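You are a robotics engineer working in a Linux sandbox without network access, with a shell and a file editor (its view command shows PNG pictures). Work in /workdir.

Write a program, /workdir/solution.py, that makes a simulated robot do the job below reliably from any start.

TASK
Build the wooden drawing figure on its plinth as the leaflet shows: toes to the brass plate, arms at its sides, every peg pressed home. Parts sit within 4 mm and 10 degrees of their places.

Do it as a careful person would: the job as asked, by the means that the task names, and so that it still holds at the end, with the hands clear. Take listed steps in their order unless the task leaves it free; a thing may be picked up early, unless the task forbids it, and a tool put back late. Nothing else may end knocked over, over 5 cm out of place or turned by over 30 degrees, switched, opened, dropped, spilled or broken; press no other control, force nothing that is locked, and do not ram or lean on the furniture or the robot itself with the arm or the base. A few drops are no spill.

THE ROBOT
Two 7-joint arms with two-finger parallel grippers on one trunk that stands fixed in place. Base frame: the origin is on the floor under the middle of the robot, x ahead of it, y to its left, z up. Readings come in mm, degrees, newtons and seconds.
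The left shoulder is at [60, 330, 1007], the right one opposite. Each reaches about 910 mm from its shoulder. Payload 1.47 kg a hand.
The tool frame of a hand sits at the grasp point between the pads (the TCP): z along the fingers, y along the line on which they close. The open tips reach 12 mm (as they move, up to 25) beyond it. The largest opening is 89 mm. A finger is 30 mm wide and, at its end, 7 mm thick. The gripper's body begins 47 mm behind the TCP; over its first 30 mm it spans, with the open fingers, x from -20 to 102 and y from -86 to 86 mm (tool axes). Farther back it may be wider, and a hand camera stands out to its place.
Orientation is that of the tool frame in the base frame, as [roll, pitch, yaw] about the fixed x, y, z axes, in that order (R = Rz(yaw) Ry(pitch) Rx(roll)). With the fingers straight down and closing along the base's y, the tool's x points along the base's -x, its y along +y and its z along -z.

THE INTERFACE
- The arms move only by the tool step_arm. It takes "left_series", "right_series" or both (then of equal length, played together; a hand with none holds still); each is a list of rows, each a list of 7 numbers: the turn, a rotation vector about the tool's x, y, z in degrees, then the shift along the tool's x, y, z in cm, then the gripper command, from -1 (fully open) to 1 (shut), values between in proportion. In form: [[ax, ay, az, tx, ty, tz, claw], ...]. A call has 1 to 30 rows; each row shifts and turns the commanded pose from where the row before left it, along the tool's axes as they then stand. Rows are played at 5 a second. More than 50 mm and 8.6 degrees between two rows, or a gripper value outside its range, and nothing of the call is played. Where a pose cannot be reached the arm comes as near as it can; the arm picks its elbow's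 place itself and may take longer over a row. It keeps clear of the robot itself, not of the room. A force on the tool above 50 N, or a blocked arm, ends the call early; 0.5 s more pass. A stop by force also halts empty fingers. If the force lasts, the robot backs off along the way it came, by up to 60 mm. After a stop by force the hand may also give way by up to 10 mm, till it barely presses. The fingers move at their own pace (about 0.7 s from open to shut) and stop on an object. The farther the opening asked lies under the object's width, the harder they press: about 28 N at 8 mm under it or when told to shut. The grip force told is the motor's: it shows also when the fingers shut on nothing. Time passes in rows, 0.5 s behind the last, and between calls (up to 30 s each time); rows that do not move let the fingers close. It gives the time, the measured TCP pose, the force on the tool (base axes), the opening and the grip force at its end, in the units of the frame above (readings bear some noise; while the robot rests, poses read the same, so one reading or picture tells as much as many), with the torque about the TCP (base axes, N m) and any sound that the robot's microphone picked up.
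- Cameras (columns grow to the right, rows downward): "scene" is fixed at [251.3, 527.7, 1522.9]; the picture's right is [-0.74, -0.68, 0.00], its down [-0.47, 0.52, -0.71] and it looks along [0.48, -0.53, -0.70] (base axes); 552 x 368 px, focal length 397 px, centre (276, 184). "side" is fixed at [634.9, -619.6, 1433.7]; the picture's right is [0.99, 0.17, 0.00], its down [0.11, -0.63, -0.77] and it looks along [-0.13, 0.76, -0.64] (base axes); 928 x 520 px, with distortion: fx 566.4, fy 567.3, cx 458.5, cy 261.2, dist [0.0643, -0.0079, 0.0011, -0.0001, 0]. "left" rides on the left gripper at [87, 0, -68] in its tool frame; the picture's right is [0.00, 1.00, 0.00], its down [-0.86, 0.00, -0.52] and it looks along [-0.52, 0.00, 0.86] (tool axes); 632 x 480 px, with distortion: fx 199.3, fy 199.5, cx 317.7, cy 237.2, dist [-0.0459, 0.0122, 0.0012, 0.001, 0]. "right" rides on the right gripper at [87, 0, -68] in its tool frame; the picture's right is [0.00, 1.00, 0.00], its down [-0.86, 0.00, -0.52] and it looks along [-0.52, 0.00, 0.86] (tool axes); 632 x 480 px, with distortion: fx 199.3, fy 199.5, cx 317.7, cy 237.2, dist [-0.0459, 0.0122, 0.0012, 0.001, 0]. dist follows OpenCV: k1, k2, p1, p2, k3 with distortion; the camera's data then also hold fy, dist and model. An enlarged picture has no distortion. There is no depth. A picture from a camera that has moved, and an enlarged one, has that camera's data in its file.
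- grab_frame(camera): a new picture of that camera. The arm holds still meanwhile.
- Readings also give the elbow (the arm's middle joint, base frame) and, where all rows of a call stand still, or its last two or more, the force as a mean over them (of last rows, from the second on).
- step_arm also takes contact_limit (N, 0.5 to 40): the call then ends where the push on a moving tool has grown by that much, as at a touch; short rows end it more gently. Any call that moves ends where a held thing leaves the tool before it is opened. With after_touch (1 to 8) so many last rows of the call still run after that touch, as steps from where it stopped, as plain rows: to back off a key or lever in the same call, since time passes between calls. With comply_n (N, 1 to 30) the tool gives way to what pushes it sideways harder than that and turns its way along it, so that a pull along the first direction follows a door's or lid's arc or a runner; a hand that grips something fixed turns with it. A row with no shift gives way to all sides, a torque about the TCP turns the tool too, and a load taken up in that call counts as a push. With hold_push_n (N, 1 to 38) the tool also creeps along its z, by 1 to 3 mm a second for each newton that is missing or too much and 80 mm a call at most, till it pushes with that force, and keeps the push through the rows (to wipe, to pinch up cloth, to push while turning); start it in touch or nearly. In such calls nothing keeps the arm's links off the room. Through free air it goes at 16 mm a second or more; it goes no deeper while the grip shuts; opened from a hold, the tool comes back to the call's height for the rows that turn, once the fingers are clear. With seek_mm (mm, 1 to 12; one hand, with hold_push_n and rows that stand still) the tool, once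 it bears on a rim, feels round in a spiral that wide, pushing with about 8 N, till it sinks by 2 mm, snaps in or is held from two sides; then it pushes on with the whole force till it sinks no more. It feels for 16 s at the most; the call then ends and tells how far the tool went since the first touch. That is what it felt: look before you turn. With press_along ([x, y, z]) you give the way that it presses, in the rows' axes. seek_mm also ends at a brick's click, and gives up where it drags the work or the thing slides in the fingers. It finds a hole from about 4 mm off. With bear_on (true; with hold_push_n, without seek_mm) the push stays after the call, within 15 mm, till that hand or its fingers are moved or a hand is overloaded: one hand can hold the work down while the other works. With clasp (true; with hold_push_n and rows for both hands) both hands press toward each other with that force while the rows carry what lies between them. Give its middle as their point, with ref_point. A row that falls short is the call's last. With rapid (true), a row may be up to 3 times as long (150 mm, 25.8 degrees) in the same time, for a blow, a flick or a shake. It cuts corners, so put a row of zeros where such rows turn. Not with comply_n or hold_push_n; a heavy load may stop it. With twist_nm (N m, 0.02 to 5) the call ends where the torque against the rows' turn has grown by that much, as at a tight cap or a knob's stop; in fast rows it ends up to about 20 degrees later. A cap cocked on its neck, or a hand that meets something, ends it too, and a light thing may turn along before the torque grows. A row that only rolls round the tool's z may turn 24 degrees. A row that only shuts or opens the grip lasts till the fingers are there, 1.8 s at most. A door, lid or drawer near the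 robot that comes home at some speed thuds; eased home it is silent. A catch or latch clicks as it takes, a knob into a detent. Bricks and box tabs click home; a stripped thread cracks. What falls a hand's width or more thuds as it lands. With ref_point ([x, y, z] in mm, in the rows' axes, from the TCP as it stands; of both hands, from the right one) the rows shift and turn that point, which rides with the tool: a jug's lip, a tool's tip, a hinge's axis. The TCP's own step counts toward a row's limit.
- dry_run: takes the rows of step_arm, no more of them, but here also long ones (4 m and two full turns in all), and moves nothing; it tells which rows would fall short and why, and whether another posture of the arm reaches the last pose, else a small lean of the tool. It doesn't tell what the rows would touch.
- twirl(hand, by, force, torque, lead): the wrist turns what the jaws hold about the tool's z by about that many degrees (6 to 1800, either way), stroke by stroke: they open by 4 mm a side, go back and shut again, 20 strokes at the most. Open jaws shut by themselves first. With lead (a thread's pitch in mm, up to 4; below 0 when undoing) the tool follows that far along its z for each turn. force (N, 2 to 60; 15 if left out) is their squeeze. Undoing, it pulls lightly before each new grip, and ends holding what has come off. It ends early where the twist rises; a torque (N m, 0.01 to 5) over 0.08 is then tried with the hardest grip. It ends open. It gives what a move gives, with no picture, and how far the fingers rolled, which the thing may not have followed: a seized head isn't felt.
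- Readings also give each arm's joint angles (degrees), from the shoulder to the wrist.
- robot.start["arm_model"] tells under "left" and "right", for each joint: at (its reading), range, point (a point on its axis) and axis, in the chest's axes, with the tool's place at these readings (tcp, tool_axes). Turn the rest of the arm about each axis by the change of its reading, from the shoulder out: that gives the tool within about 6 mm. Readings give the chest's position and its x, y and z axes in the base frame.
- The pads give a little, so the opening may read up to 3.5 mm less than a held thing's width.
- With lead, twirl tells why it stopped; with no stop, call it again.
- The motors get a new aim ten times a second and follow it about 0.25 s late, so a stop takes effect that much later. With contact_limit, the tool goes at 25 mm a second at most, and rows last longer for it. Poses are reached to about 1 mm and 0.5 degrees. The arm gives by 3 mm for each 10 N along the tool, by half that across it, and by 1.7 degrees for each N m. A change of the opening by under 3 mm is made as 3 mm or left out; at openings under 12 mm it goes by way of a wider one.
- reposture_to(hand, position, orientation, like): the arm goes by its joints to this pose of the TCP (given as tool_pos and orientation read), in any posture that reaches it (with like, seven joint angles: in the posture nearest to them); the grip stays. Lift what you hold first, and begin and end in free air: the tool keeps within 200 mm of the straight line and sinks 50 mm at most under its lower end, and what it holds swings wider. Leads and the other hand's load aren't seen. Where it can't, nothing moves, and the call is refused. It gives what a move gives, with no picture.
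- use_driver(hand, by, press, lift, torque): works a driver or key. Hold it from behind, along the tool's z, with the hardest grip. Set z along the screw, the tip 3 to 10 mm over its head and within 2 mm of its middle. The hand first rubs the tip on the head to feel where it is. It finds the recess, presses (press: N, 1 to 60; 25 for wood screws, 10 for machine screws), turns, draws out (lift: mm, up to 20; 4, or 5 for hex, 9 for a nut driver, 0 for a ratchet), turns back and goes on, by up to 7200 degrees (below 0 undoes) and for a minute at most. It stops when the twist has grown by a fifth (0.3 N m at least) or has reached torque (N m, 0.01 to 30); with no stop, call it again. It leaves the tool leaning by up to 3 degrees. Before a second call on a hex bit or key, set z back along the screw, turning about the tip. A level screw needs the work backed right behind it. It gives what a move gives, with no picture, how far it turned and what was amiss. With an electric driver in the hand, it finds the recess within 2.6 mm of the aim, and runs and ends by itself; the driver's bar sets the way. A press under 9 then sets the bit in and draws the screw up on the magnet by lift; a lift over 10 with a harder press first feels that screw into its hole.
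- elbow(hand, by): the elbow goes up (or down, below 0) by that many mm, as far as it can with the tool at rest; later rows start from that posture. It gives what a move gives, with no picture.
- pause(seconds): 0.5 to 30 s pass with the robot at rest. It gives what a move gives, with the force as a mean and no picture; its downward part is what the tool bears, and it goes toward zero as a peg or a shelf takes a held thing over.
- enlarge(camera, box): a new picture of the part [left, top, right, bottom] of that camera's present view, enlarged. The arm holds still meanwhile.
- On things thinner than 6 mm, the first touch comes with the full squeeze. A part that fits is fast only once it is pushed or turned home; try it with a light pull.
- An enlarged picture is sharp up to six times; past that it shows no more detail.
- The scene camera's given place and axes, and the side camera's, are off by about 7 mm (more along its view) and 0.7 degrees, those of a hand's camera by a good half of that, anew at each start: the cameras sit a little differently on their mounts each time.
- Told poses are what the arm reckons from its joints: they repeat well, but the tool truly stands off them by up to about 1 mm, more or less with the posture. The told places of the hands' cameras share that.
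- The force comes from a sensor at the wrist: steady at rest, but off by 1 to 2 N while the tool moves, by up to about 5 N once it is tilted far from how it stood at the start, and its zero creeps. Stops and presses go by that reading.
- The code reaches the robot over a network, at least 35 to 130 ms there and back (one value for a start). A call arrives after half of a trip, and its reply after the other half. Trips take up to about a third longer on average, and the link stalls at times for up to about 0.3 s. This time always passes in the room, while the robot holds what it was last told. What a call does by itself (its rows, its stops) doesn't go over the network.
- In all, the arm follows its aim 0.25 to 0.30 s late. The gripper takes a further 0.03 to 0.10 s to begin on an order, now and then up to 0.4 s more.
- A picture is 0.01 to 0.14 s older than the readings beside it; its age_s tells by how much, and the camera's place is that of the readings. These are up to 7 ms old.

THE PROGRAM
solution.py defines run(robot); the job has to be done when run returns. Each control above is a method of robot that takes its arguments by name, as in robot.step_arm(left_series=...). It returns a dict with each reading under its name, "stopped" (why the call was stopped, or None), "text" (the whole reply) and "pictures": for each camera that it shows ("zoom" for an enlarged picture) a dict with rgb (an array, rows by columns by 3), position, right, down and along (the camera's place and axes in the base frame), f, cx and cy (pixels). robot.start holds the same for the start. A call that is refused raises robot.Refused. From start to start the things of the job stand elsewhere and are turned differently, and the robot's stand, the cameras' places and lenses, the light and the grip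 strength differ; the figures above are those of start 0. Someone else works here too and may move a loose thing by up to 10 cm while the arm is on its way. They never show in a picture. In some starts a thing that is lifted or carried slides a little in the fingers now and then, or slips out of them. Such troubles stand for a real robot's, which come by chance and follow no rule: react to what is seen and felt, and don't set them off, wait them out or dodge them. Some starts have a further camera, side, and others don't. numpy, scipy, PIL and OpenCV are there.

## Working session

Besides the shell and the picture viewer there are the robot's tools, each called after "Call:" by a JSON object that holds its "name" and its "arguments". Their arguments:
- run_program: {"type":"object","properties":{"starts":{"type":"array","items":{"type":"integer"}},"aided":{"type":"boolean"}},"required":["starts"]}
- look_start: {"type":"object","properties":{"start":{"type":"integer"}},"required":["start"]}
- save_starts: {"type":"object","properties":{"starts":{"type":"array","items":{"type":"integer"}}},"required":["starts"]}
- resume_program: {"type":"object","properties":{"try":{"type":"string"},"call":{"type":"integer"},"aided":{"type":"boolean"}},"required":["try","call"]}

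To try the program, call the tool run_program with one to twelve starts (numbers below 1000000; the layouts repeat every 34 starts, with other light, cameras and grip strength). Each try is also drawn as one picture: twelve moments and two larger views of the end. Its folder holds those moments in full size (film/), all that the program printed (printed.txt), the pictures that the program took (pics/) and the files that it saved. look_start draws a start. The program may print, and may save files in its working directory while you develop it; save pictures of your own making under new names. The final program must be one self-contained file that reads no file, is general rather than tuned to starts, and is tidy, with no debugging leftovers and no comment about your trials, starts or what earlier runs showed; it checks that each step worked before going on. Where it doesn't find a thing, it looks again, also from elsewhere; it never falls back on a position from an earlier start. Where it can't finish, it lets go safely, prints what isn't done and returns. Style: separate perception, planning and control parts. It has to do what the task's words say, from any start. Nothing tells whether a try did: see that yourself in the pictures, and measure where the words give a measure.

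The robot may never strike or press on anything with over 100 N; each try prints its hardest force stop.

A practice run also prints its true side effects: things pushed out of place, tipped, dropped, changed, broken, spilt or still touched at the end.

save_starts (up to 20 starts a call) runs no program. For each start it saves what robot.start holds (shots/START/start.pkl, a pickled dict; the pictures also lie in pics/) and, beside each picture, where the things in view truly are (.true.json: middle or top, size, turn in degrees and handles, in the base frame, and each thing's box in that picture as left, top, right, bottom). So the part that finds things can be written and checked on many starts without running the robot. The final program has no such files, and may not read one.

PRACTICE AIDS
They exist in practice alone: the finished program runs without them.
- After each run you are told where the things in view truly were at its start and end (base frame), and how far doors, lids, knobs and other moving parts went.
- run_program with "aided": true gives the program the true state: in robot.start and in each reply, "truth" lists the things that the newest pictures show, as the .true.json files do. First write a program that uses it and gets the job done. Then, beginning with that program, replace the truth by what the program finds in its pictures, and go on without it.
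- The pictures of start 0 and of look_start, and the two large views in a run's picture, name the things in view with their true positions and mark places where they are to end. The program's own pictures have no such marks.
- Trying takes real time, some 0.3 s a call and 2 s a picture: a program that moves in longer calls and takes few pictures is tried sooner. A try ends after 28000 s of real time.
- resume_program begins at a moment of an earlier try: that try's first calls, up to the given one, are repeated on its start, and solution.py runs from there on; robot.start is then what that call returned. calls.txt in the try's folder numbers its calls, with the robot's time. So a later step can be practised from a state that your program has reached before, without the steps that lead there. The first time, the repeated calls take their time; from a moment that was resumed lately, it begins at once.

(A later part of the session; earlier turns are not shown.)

Call:
{"name": "run_program", "arguments": {"starts": [6013,6014,6015,6016,6017,6018,6019,6020,6021,6022], "aided": false}}

```text
start 6013: the program ran to its end; ended at 1378 s after 1042 calls; force stops 0; side effects: none; picture: runs/089_start6013/film.png
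truly, at the start (base frame, mm): figure plinth middle [605.0, -6.0, 749.0], turned -88.0 degrees; wooden pelvis middle [542.0, -156.0, 770.0], turned -87.0 degrees; wooden arm middle [608.0, -164.0, 840.0], turned 93.0 degrees; wooden arm middle [611.0, -222.0, 840.0], turned -87.0 degrees; wooden foot middle [487.0, 138.0, 764.0], turned 102.0 degrees; wooden shin middle [565.0, 220.0, 785.0], turned -90.0 degrees; wooden thigh middle [620.0, 220.0, 786.0], turned -90.0 degrees; wooden foot middle [489.0, 80.0, 750.0], turned -100.0 degrees; wooden shin middle [620.0, 140.0, 785.0], turned -90.0 degrees; wooden thigh middle [560.0, 280.0, 752.0], turned 66.0 degrees; waist ball middle [483.0, -144.0, 763.0], turned -87.0 degrees; wooden chest piece middle [546.0, -241.0, 784.0], turned -87.0 degrees; wooden neck middle [486.0, -199.0, 760.0], turned -87.0 degrees; wooden head middle [489.0, -254.0, 771.0], turned -87.0 degrees; trunk board middle [544.0, -196.0, 821.0], turned -87.0 degrees; leg board middle [565.0, 180.0, 748.0], turned -90.0 degrees
truly, at the end (base frame, mm): figure plinth middle [605.0, -6.0, 749.0], turned -88.0 degrees; wooden pelvis middle [605.0, -7.0, 923.0], turned 91.0 degrees; wooden arm middle [604.0, 23.0, 956.0], turned 92.0 degrees; wooden arm middle [606.0, -36.0, 956.0], turned -89.0 degrees; wooden foot middle [595.0, -23.0, 765.0], turned -88.0 degrees; wooden shin middle [606.0, -22.0, 808.0], turned -119.0 degrees; wooden thigh middle [606.0, -23.0, 873.0], turned -118.0 degrees; wooden foot middle [594.0, 9.0, 765.0], turned -89.0 degrees; wooden shin middle [605.0, 10.0, 808.0], turned -178.0 degrees; wooden thigh middle [605.0, 10.0, 873.0], turned -71.0 degrees; waist ball middle [605.0, -7.0, 950.0], turned -29.0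 degrees; wooden chest piece middle [605.0, -7.0, 991.0], turned -88.0 degrees; wooden neck middle [605.0, -7.0, 1022.0], turned -133.0 degrees; wooden head middle [605.0, -7.0, 1048.0], turned -12.0 degrees; trunk board middle [544.0, -196.0, 821.0], turned -87.0 degrees
The figure is built.

start 6014: the program ran to its end; ended at 1446 s after 1145 calls; force stops 0; side effects: none; picture: runs/089_start6014/film.png
truly, at the start (base frame, mm): figure plinth middle [599.0, 56.0, 749.0], turned -89.0 degrees; wooden pelvis middle [573.0, -105.0, 770.0], turned -90.0 degrees; wooden arm middle [639.0, -116.0, 840.0], turned 90.0 degrees; wooden arm middle [638.0, -175.0, 840.0], turned -90.0 degrees; wooden foot middle [506.0, 270.0, 764.0], turned -90.0 degrees; wooden shin middle [565.0, 270.0, 785.0], turned -90.0 degrees; wooden thigh middle [668.0, 258.0, 752.0], turned -21.0 degrees; wooden foot middle [499.0, 340.0, 749.0], turned -33.0 degrees; wooden shin middle [620.0, 190.0, 785.0], turned -90.0 degrees; wooden thigh middle [565.0, 190.0, 786.0], turned -90.0 degrees; waist ball middle [515.0, -89.0, 763.0], turned -90.0 degrees; wooden chest piece middle [616.0, -254.0, 754.0], turned 82.0 degrees; wooden neck middle [468.0, -134.0, 747.0], turned -90.0 degrees; wooden head middle [514.0, -199.0, 771.0], turned -90.0 degrees; trunk board middle [573.0, -145.0, 821.0], turned -90.0 degrees; leg board middle [565.0, 230.0, 748.0], turned -90.0 degrees
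truly, at the end (base frame, mm): figure plinth middle [599.0, 56.0, 749.0], turned -89.0 degrees; wooden pelvis middle [599.0, 56.0, 923.0], turned -89.0 degrees; wooden arm middle [599.0, 86.0, 956.0], turned 91.0 degrees; wooden arm middle [599.0, 26.0, 956.0], turned -89.0 degrees; wooden foot middle [589.0, 39.0, 765.0], turned -89.0 degrees; wooden shin middle [599.0, 40.0, 808.0], turned -119.0 degrees; wooden thigh middle [599.0, 72.0, 873.0], turned -35.0 degrees; wooden foot middle [588.0, 72.0, 765.0], turned -92.0 degrees; wooden shin middle [599.0, 72.0, 808.0], turned -120.0 degrees; wooden thigh middle [599.0, 40.0, 873.0], turned -104.0 degrees; waist ball middle [599.0, 56.0, 950.0], turned 76.0 degrees; wooden chest piece middle [599.0, 56.0, 991.0], turned 90.0 degrees; wooden neck middle [599.0, 56.0, 1022.0], turned -31.0 degrees; wooden head middle [599.0, 56.0, 1048.0], turned -60.0 degrees; leg board middle [565.0, 230.0, 748.0], turned -90.0 degrees
The figure is built.

start 6015: the program ran to its end; ended at 1522 s after 1209 calls; force stops 0; side effects: none; picture: runs/089_start6015/film.png
truly, at the start (base frame, mm): figure plinth middle [707.0, -84.0, 749.0], turned -87.0 degrees; wooden pelvis middle [665.0, -210.0, 770.0], turned -90.0 degrees; wooden arm middle [731.0, -220.0, 840.0], turned 90.0 degrees; wooden arm middle [731.0, -280.0, 840.0], turned -90.0 degrees; wooden foot middle [558.0, 86.0, 749.0], turned 124.0 degrees; wooden shin middle [662.0, 212.0, 766.0], turned -19.0 degrees; wooden thigh middle [720.0, 170.0, 786.0], turned -90.0 degrees; wooden foot middle [619.0, 227.0, 750.0], turned 118.0 degrees; wooden shin middle [720.0, 90.0, 785.0], turned -90.0 degrees; wooden thigh middle [550.0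, 152.0, 752.0], turned 164.0 degrees; waist ball middle [607.0, -195.0, 763.0], turned -90.0 degrees; wooden chest piece middle [665.0, -295.0, 784.0], turned -90.0 degrees; wooden neck middle [561.0, -261.0, 747.0], turned 170.0 degrees; wooden head middle [607.0, -305.0, 771.0], turned -90.0 degrees
truly, at the end (base frame, mm): figure plinth middle [707.0, -84.0, 749.0], turned -87.0 degrees; wooden pelvis middle [707.0, -84.0, 923.0], turned 94.0 degrees; wooden arm middle [705.0, -54.0, 956.0], turned 94.0 degrees; wooden arm middle [709.0, -114.0, 956.0], turned -88.0 degrees; wooden foot middle [698.0, -100.0, 765.0], turned -91.0 degrees; wooden shin middle [706.0, -68.0, 808.0], turned -13.0 degrees; wooden thigh middle [708.0, -100.0, 873.0], turned -116.0 degrees; wooden foot middle [696.0, -69.0, 765.0], turned -87.0 degrees; wooden shin middle [708.0, -100.0, 808.0], turned -101.0 degrees; wooden thigh middle [706.0, -68.0, 873.0], turned 87.0 degrees; waist ball middle [707.0, -84.0, 950.0], turned 154.0 degrees; wooden chest piece middle [707.0, -84.0, 991.0], turned -86.0 degrees; wooden neck middle [707.0, -84.0, 1022.0], turned 162.0 degrees; wooden head middle [707.0, -84.0, 1048.0], turned -56.0 degrees
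The figure is built.

start 6016: the program ran to its end; ended at 1496 s after 1144 calls; force stops 0; side effects: none; picture: runs/089_start6016/film.png
truly, at the start (base frame, mm): figure plinth middle [617.0, 2.0, 749.0], turned 9.0 degrees; wooden pelvis middle [613.0, -162.0, 770.0], turned -87.0 degrees; wooden arm middle [679.0, -169.0, 840.0], turned 93.0 degrees; wooden arm middle [682.0, -228.0, 840.0], turned -87.0 degrees; wooden foot middle [556.0, 220.0, 764.0], turned -90.0 degrees; wooden shin middle [513.0, 268.0, 749.0], turned 145.0 degrees; wooden thigh middle [670.0, 220.0, 786.0], turned -90.0 degrees; wooden foot middle [556.0, 140.0, 764.0], turned -90.0 degrees; wooden shin middle [670.0, 140.0, 785.0], turned -90.0 degrees; wooden thigh middle [615.0, 140.0, 786.0], turned -90.0 degrees; waist ball middle [514.0, -137.0, 751.0], turned -162.0 degrees; wooden chest piece middle [731.0, -271.0, 761.0], turned -77.0 degrees; wooden neck middle [557.0, -205.0, 760.0], turned -87.0 degrees; wooden head middle [560.0, -260.0, 771.0], turned -87.0 degrees; trunk board middle [615.0, -202.0, 821.0], turned -87.0 degrees; leg board middle [615.0, 180.0, 748.0], turned -90.0 degrees
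truly, at the end (base frame, mm): figure plinth middle [617.0, 3.0, 749.0], turned 9.0 degrees; wooden pelvis middle [617.0, 3.0, 923.0], turned 9.0 degrees; wooden arm middle [647.0, 8.0, 956.0], turned 11.0 degrees; wooden arm middle [588.0, -2.0, 956.0], turned -171.0 degrees; wooden foot middle [635.0, -5.0, 765.0], turned 9.0 degrees; wooden shin middle [601.0, 0.0, 808.0], turned -157.0 degrees; wooden thigh middle [601.0, 0.0, 873.0], turned -37.0 degrees; wooden foot middle [604.0, -10.0, 765.0], turned 13.0 degrees; wooden shin middle [633.0, 5.0, 808.0], turned -111.0 degrees; wooden thigh middle [633.0, 5.0, 873.0], turned -112.0 degrees; waist ball middle [617.0, 3.0, 950.0], turned 23.0 degrees; wooden chest piece middle [617.0, 3.0, 991.0], turned -171.0 degrees; wooden neck middle [617.0, 3.0, 1022.0], turned -80.0 degrees; wooden head middle [617.0, 3.0, 1048.0], turned -67.0 degrees
The figure is built.

start 6017: the program ran to its end; ended at 2899 s after 2229 calls; force stops 0; side effects: fig chest on the floor; picture: runs/089_start6017/film.png
truly, at the start (base frame, mm): figure plinth middle [659.0, 34.0, 749.0], turned -86.0 degrees; wooden pelvis middle [624.0, -112.0, 770.0], turned -86.0 degrees; wooden arm middle [691.0, -119.0, 840.0], turned 94.0 degrees; wooden arm middle [694.0, -178.0, 840.0], turned -86.0 degrees; wooden foot middle [510.0, 306.0, 749.0], turned -74.0 degrees; wooden shin middle [607.0, 271.0, 785.0], turned -93.0 degrees; wooden thigh middle [662.0, 268.0, 786.0], turned -93.0 degrees; wooden foot middle [544.0, 194.0, 764.0], turned -93.0 degrees; wooden shin middle [517.0, 136.0, 749.0], turned -143.0 degrees; wooden thigh middle [603.0, 191.0, 786.0], turned -93.0 degrees; waist ball middle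 [590.0, -56.0, 752.0], turned 48.0 degrees; wooden chest piece middle [663.0, -251.0, 765.0], turned 10.0 degrees; wooden neck middle [569.0, -156.0, 760.0], turned -86.0 degrees; wooden head middle [572.0, -211.0, 771.0], turned -86.0 degrees; leg board middle [605.0, 231.0, 748.0], turned -93.0 degrees; trunk board middle [627.0, -152.0, 821.0], turned -86.0 degrees
truly, at the end (base frame, mm): figure plinth middle [658.0, 34.0, 749.0], turned -86.0 degrees; wooden pelvis middle [658.0, 34.0, 923.0], turned -86.0 degrees; wooden arm middle [691.0, -119.0, 840.0], turned 94.0 degrees; wooden arm middle [694.0, -178.0, 840.0], turned -86.0 degrees; wooden foot middle [646.0, 50.0, 765.0], turned -86.0 degrees; wooden shin middle [660.0, 18.0, 808.0], turned -116.0 degrees; wooden thigh middle [657.0, 50.0, 873.0], turned 161.0 degrees; wooden foot middle [649.0, 18.0, 765.0], turned -86.0 degrees; wooden shin middle [657.0, 50.0, 808.0], turned 170.0 degrees; wooden thigh middle [660.0, 18.0, 873.0], turned -115.0 degrees; waist ball middle [658.0, 34.0, 950.0], turned -86.0 degrees; wooden chest piece middle [1196.0, 4.0, 14.0], turned -85.0 degrees; wooden neck middle [569.0, -156.0, 760.0], turned -86.0 degrees; wooden head middle [572.0, -211.0, 771.0], turned -86.0 degrees
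chest: the right arm was held up: stopped (right hand): the held thing left the tool; the commanded pose is now the measured one
chest: it was not found
chest: it was not found
chest: it was not found
chest: it was not found
chest: it was not found
Not done. chest: not pressed into its place; neck: not pressed into its place; left arm: not pressed into its place; right arm: not pressed into its place; head: not pressed into its place.

start 6018: the program ran to its end; ended at 1250 s after 949 calls; force stops 0; side effects: none; picture: runs/089_start6018/film.png
truly, at the start (base frame, mm): figure plinth middle [665.0, 15.0, 749.0], turned -86.0 degrees; wooden pelvis middle [628.0, -139.0, 770.0], turned -90.0 degrees; wooden arm middle [694.0, -149.0, 840.0], turned 90.0 degrees; wooden arm middle [695.0, -208.0, 840.0], turned -90.0 degrees; wooden foot middle [556.0, 220.0, 764.0], turned -90.0 degrees; wooden shin middle [518.0, 261.0, 749.0], turned 146.0 degrees; wooden thigh middle [670.0, 220.0, 786.0], turned -90.0 degrees; wooden foot middle [553.0, 82.0, 749.0], turned 21.0 degrees; wooden shin middle [670.0, 140.0, 785.0], turned -90.0 degrees; wooden thigh middle [679.0, 283.0, 752.0], turned 53.0 degrees; waist ball middle [601.0, -33.0, 751.0], turned 106.0 degrees; wooden chest piece middle [629.0, -224.0, 784.0], turned -90.0 degrees; wooden neck middle [571.0, -179.0, 760.0], turned -90.0 degrees; wooden head middle [571.0, -234.0, 771.0], turned -90.0 degrees
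truly, at the end (base frame, mm): figure plinth middle [665.0, 15.0, 749.0], turned -86.0 degrees; wooden pelvis middle [676.0, -145.0, 778.0], turned -63.0 degrees; wooden arm middle [697.0, -149.0, 841.0], turned 91.0 degrees; wooden arm middle [694.0, -208.0, 840.0], turned -89.0 degrees; wooden foot middle [655.0, -2.0, 765.0], turned -87.0 degrees; wooden shin middle [664.0, 31.0, 808.0], turned 141.0 degrees; wooden thigh middle [666.0, -1.0, 873.0], turned -116.0 degrees; wooden foot middle [653.0, 30.0, 765.0], turned -88.0 degrees; wooden shin middle [666.0, -1.0, 808.0], turned -101.0 degrees; wooden thigh middle [664.0, 31.0, 873.0], turned 154.0 degrees; waist ball middle [601.0, -33.0, 751.0], turned 106.0 degrees; wooden chest piece middle [629.0, -224.0, 784.0], turned -89.0 degrees; wooden neck middle [570.0, -180.0, 760.0], turned -89.0 degrees; wooden head middle [571.0, -235.0, 771.0], turned -89.0 degrees
pelvis: the right hand was held up: stopped in row 6 (right hand): the held thing left the tool; the commanded pose is now the measured one
pelvis: it is not where it was seen
pelvis: it is not where it was seen
pelvis: it is not where it was seen
pelvis: it is not where it was seen
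pelvis: it is not where it was seen
pelvis: it is not where it was seen
pelvis: it is not where it was seen
pelvis: it is not where it was seen
pelvis: it is not where it was seen
pelvis: it is not where it was seen
pelvis: it is not where it was seen
Not done. pelvis: not pressed into its place; waist ball: not pressed into its place; chest: not pressed into its place; neck: not pressed into its place; left arm: not pressed into its place; right arm: not pressed into its place; head: not pressed into its place.

start 6019: the program ran to its end; ended at 1285 s after 1040 calls; force stops 0; side effects: none; picture: runs/089_start6019/film.png
truly, at the start (base frame, mm): figure plinth middle [621.0, -47.0, 749.0], turned 27.0 degrees; wooden pelvis middle [603.0, -204.0, 770.0], turned -83.0 degrees; wooden arm middle [670.0, -206.0, 840.0], turned 97.0 degrees; wooden arm middle [677.0, -265.0, 840.0], turned -83.0 degrees; wooden foot middle [556.0, 170.0, 764.0], turned -90.0 degrees; wooden shin middle [539.0, 251.0, 749.0], turned 175.0 degrees; wooden thigh middle [670.0, 170.0, 786.0], turned -90.0 degrees; wooden foot middle [556.0, 90.0, 764.0], turned -90.0 degrees; wooden shin middle [600.0, 230.0, 749.0], turned 55.0 degrees; wooden thigh middle [692.0, 242.0, 752.0], turned -120.0 degrees; waist ball middle [544.0, -89.0, 751.0], turned -89.0 degrees; wooden chest piece middle [701.0, -332.0, 765.0], turned 41.0 degrees; wooden neck middle [550.0, -251.0, 760.0], turned -83.0 degrees; wooden head middle [558.0, -306.0, 771.0], turned -83.0 degrees; trunk board middle [608.0, -244.0, 821.0], turned -83.0 degrees; leg board middle [615.0, 130.0, 748.0], turned -90.0 degrees
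truly, at the end (base frame, mm): figure plinth middle [621.0, -47.0, 749.0], turned 26.0 degrees; wooden pelvis middle [621.0, -47.0, 923.0], turned 27.0 degrees; wooden arm middle [594.0, -60.0, 956.0], turned -154.0 degrees; wooden arm middle [648.0, -34.0, 956.0], turned 26.0 degrees; wooden foot middle [611.0, -64.0, 765.0], turned 26.0 degrees; wooden shin middle [635.0, -40.0, 808.0], turned -4.0 degrees; wooden thigh middle [635.0, -40.0, 873.0], turned -109.0 degrees; wooden foot middle [640.0, -49.0, 765.0], turned 28.0 degrees; wooden shin middle [607.0, -54.0, 808.0], turned 145.0 degrees; wooden thigh middle [607.0, -54.0, 873.0], turned 148.0 degrees; waist ball middle [621.0, -47.0, 950.0], turned -4.0 degrees; wooden chest piece middle [621.0, -47.0, 991.0], turned -154.0 degrees; wooden neck middle [621.0, -47.0, 1022.0], turned 164.0 degrees; wooden head middle [621.0, -47.0, 1048.0], turned -64.0 degrees
The figure is built.

start 6020: the program ran to its end; ended at 1485 s after 1106 calls; force stops 0; side effects: none; picture: runs/089_start6020/film.png
truly, at the start (base frame, mm): figure plinth middle [589.0, -20.0, 749.0], turned -103.0 degrees; wooden pelvis middle [567.0, -171.0, 770.0], turned -89.0 degrees; wooden arm middle [634.0, -180.0, 840.0], turned 91.0 degrees; wooden arm middle [635.0, -239.0, 840.0], turned -89.0 degrees; wooden foot middle [480.0, 89.0, 749.0], turned -8.0 degrees; wooden shin middle [611.0, 289.0, 749.0], turned 81.0 degrees; wooden thigh middle [620.0, 220.0, 786.0], turned -90.0 degrees; wooden foot middle [506.0, 140.0, 764.0], turned -90.0 degrees; wooden shin middle [620.0, 140.0, 785.0], turned -90.0 degrees; wooden thigh middle [525.0, 281.0, 752.0], turned 57.0 degrees; waist ball middle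 [509.0, -157.0, 763.0], turned -89.0 degrees; wooden chest piece middle [692.0, -300.0, 754.0], turned -35.0 degrees; wooden neck middle [510.0, -212.0, 760.0], turned -89.0 degrees; wooden head middle [512.0, -267.0, 771.0], turned -89.0 degrees; leg board middle [565.0, 180.0, 748.0], turned -90.0 degrees; trunk board middle [568.0, -211.0, 821.0], turned -89.0 degrees
truly, at the end (base frame, mm): figure plinth middle [589.0, -20.0, 749.0], turned -103.0 degrees; wooden pelvis middle [589.0, -20.0, 923.0], turned 78.0 degrees; wooden arm middle [595.0, 9.0, 956.0], turned 78.0 degrees; wooden arm middle [582.0, -49.0, 956.0], turned -102.0 degrees; wooden foot middle [574.0, -33.0, 765.0], turned -103.0 degrees; wooden shin middle [585.0, -36.0, 808.0], turned 31.0 degrees; wooden thigh middle [592.0, -5.0, 873.0], turned -118.0 degrees; wooden foot middle [582.0, -3.0, 765.0], turned -102.0 degrees; wooden shin middle [592.0, -5.0, 808.0], turned -118.0 degrees; wooden thigh middle [585.0, -36.0, 873.0], turned -119.0 degrees; waist ball middle [589.0, -20.0, 950.0], turned 106.0 degrees; wooden chest piece middle [589.0, -20.0, 991.0], turned 78.0 degrees; wooden neck middle [589.0, -20.0, 1022.0], turned 155.0 degrees; wooden head middle [589.0, -20.0, 1048.0], turned -87.0 degrees; trunk board middle [568.0, -211.0, 821.0], turned -89.0 degrees
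The figure is built.

start 6021: the program ran to its end; ended at 1522 s after 1162 calls; force stops 0; side effects: none; picture: runs/089_start6021/film.png
truly, at the start (base frame, mm): figure plinth middle [603.0, 95.0, 749.0], turned 86.0 degrees; wooden pelvis middle [592.0, -55.0, 770.0], turned -74.0 degrees; wooden arm middle [658.0, -46.0, 840.0], turned 106.0 degrees; wooden arm middle [675.0, -103.0, 840.0], turned -74.0 degrees; wooden foot middle [556.0, 320.0, 764.0], turned -90.0 degrees; wooden shin middle [510.0, 358.0, 749.0], turned 166.0 degrees; wooden thigh middle [670.0, 320.0, 786.0], turned -90.0 degrees; wooden foot middle [697.0, 381.0, 749.0], turned 40.0 degrees; wooden shin middle [520.0, 194.0, 749.0], turned -155.0 degrees; wooden thigh middle [615.0, 240.0, 786.0], turned -90.0 degrees; waist ball middle [532.0, -56.0, 763.0], turned -74.0 degrees; wooden chest piece middle [616.0, -136.0, 784.0], turned -74.0 degrees; wooden neck middle [547.0, -109.0, 760.0], turned -74.0 degrees; wooden head middle [563.0, -162.0, 771.0], turned -74.0 degrees; trunk board middle [603.0, -93.0, 821.0], turned -74.0 degrees
truly, at the end (base frame, mm): figure plinth middle [603.0, 95.0, 749.0], turned 86.0 degrees; wooden pelvis middle [603.0, 95.0, 923.0], turned -94.0 degrees; wooden arm middle [605.0, 125.0, 956.0], turned 87.0 degrees; wooden arm middle [601.0, 66.0, 956.0], turned -94.0 degrees; wooden foot middle [615.0, 110.0, 765.0], turned 83.0 degrees; wooden shin middle [605.0, 111.0, 808.0], turned 102.0 degrees; wooden thigh middle [602.0, 79.0, 873.0], turned -154.0 degrees; wooden foot middle [613.0, 78.0, 765.0], turned 85.0 degrees; wooden shin middle [602.0, 79.0, 808.0], turned 26.0 degrees; wooden thigh middle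 [605.0, 111.0, 873.0], turned -124.0 degrees; waist ball middle [603.0, 95.0, 950.0], turned 161.0 degrees; wooden chest piece middle [603.0, 95.0, 991.0], turned -94.0 degrees; wooden neck middle [603.0, 95.0, 1022.0], turned 115.0 degrees; wooden head middle [603.0, 95.0, 1048.0], turned -48.0 degrees
The figure is built.

start 6022: the program ran to its end; ended at 1737 s after 1317 calls; force stops 0; side effects: none; picture: runs/089_start6022/film.png
truly, at the start (base frame, mm): figure plinth middle [595.0, -59.0, 749.0], turned -102.0 degrees; wooden pelvis middle [564.0, -212.0, 770.0], turned -87.0 degrees; wooden arm middle [630.0, -219.0, 840.0], turned 93.0 degrees; wooden arm middle [633.0, -278.0, 840.0], turned -87.0 degrees; wooden foot middle [502.0, 174.0, 764.0], turned -89.0 degrees; wooden shin middle [561.0, 175.0, 785.0], turned -89.0 degrees; wooden thigh middle [616.0, 176.0, 786.0], turned -89.0 degrees; wooden foot middle [458.0, 213.0, 749.0], turned 126.0 degrees; wooden shin middle [459.0, 70.0, 749.0], turned -167.0 degrees; wooden thigh middle [620.0, 239.0, 752.0], turned 81.0 degrees; waist ball middle [453.0, -202.0, 755.0], turned -136.0 degrees; wooden chest piece middle [657.0, -366.0, 754.0], turned 115.0 degrees; wooden neck middle [508.0, -254.0, 760.0], turned -87.0 degrees; wooden head middle [510.0, -309.0, 771.0], turned -87.0 degrees; leg board middle [562.0, 135.0, 748.0], turned -89.0 degrees; trunk board middle [566.0, -252.0, 821.0], turned -87.0 degrees
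truly, at the end (base frame, mm): figure plinth middle [595.0, -59.0, 749.0], turned -102.0 degrees; wooden pelvis middle [595.0, -59.0, 923.0], turned -103.0 degrees; wooden arm middle [589.0, -88.0, 956.0], turned -103.0 degrees; wooden arm middle [601.0, -30.0, 956.0], turned 78.0 degrees; wooden foot middle [588.0, -42.0, 765.0], turned -98.0 degrees; wooden shin middle [598.0, -43.0, 808.0], turned -117.0 degrees; wooden thigh middle [598.0, -43.0, 873.0], turned -116.0 degrees; wooden foot middle [581.0, -73.0, 765.0], turned -101.0 degrees; wooden shin middle [592.0, -75.0, 808.0], turned 166.0 degrees; wooden thigh middle [592.0, -75.0, 873.0], turned 64.0 degrees; waist ball middle [595.0, -59.0, 950.0], turned -141.0 degrees; wooden chest piece middle [595.0, -59.0, 991.0], turned 79.0 degrees; wooden neck middle [595.0, -59.0, 1022.0], turned 81.0 degrees; wooden head middle [595.0, -59.0, 1048.0], turned -3.0 degrees; trunk board middle [574.0, -252.0, 821.0], turned -87.0 degrees
pelvis: the left hand can't reach so far
head: it is not where it was seen
The figure is built.
```

View /workdir/runs/089_start6018/film.png

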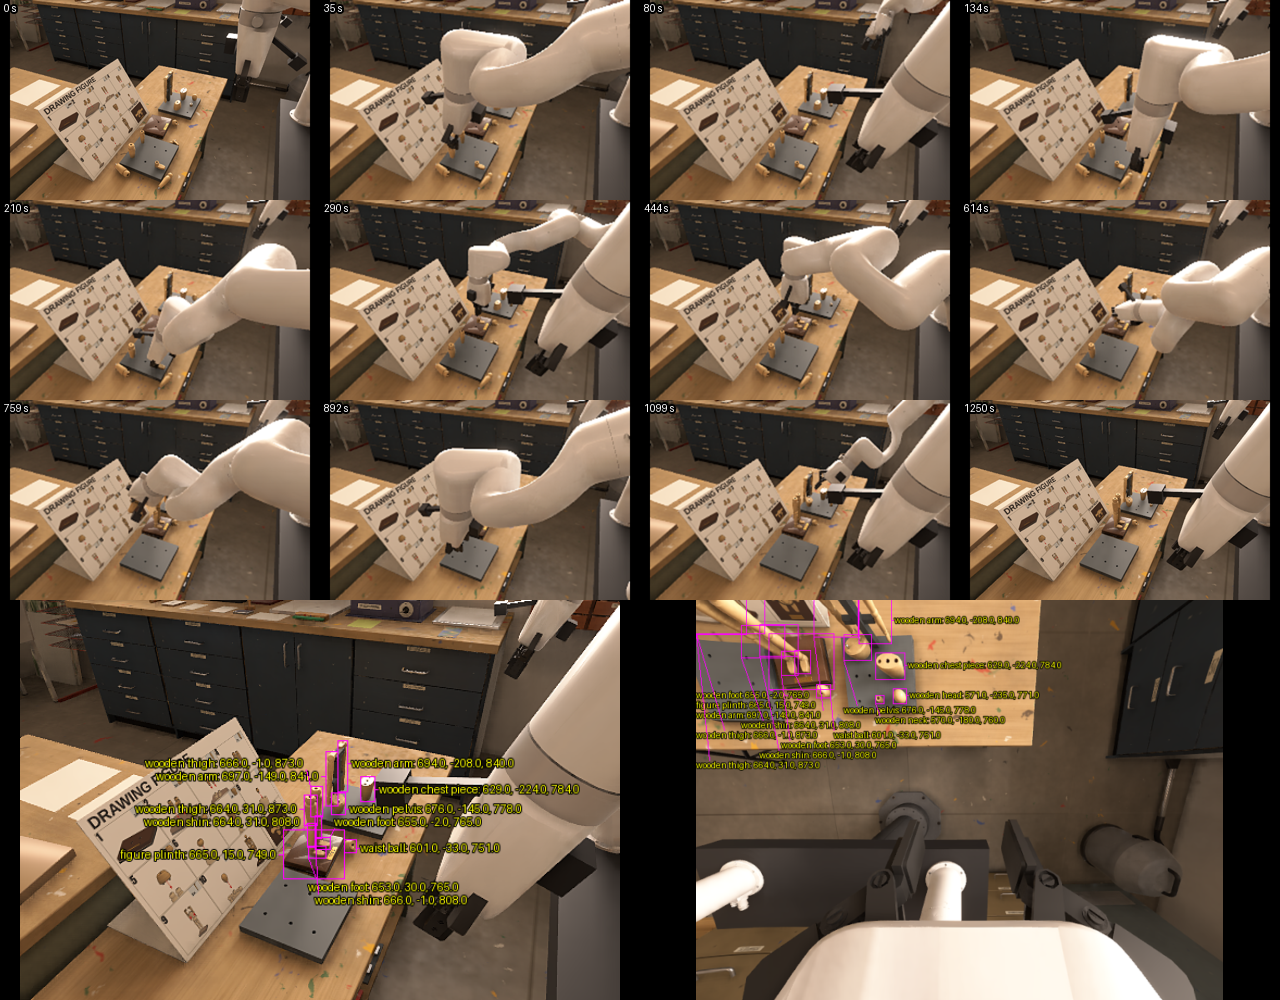

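View /workdir/runs/089_start6017/film.png

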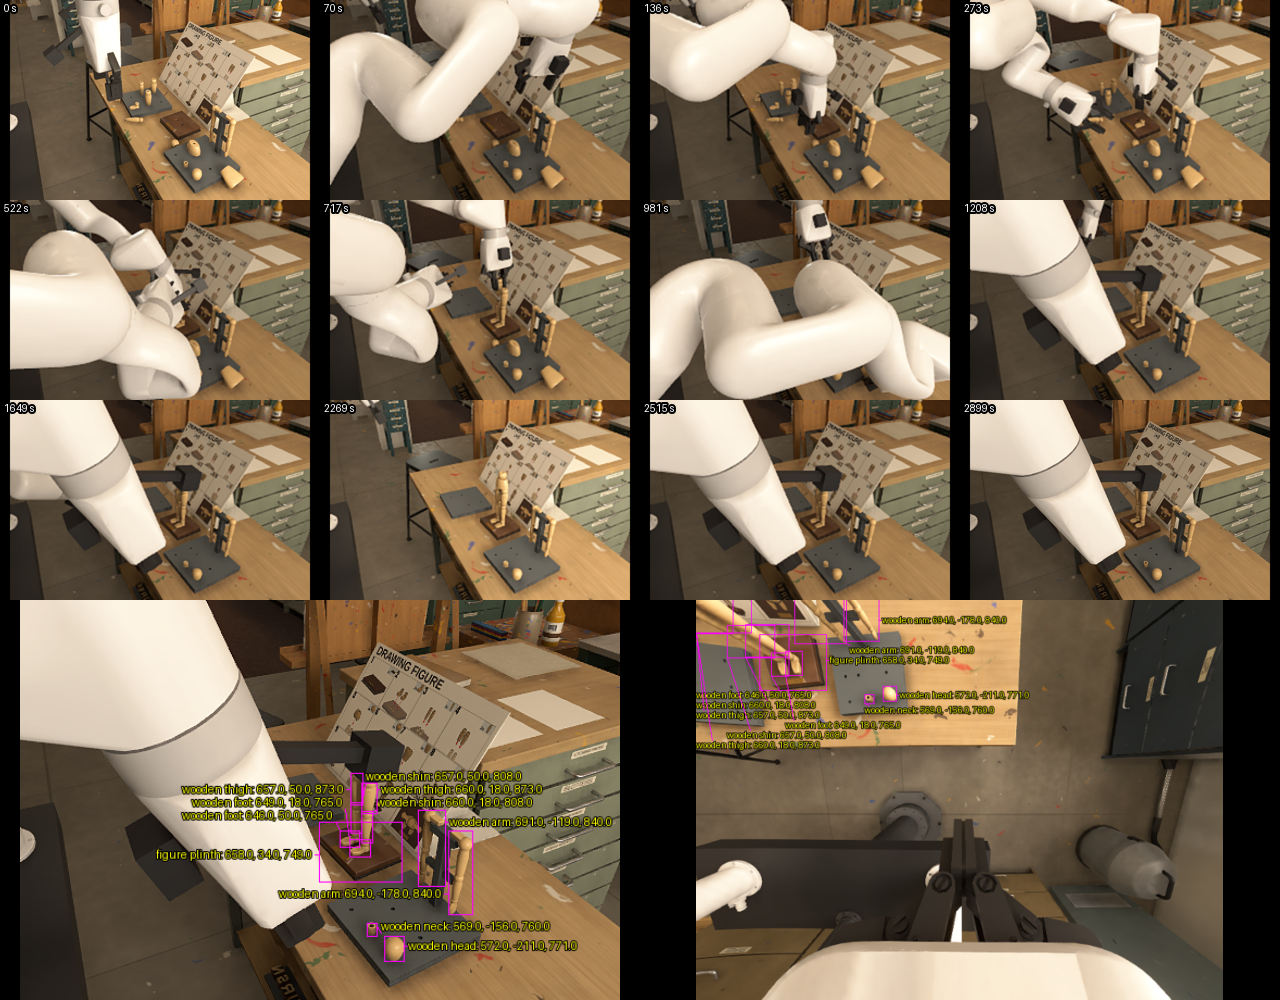

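```bash
cd /workdir && wc -l src/*.py && ls dev | head -100 && cat dev/mk.sh && ls runs/089_start6018 && ls runs/089_start6018/pics | wc -l && tail -5 runs/089_start6018/calls.txt | cut -c1-300; nproc
```

```text
   101 src/00_head.py
   133 src/10_shapes.py
   105 src/20_kit.py
   174 src/30_robot.py
   104 src/40_view.py
   187 src/42_fit.py
   237 src/44_search.py
   313 src/46_scene.py
   161 src/60_space.py
   473 src/70_grips.py
   179 src/80_hand.py
   134 src/85_rig.py
   469 src/90_job.py
  2770 total
base.py
c1.py
c2.py
c3.py
c5.py
c6.py
c7.py
c8.py
c9.py
calib.py
ctl0.py
data.py
dbg.py
e1.py
e10.py
e11.py
e2.py
e3.py
e4.py
e5.py
e6.py
e7.py
e8.py
e9.py
ed.py
fake.py
feet.py
fitc.py
g1.py
h5.py
kin.py
kin0.py
leaf.py
lg.sh
lib.py
load.py
ly.py
lying.pkl
m1.py
m2.py
m3.py
mk.sh
mont.py
ov.py
p1.py
p2.py
p3.py
p4.py
p5.py
p6.py
p7.py
pp.py
q1.py
q2.py
q3.py
q4.py
q5.py
q6.py
q7.py
r1.py
r2.py
r3.py
r4.py
rect.py
res2.py
s10.py
s11.py
s12.py
s13.py
s14.py
s9.py
sb.sh
scenes.pkl
seq.py
stops.py
stub.py
summ.py
t1.py
t2.py
t3.py
t4.py
t5.py
t6.py
thigh.py
thigh2.py
truth.py
x1.py
x2.py
x3.py
x4.py
x5.py
x6.py
x7.py
x8.py
x9.py
y1.py
y2.py
#!/bin/bash
cd /workdir; cat src/*.py dev/dbg.py $1 > solution.py; python3 -c "import ast;ast.parse(open('solution.py').read())" && python3 -m pyflakes solution.py 2>/dev/null | head
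calls.txt
film
film.png
pics
printed.txt
solution.py
246
944 1243.5 s reposture_to
945 1245.5 s reposture_to
946 1247.4 s reposture_to
947 1248.6 s reposture_to
948 1250.0 s reposture_to
2
```

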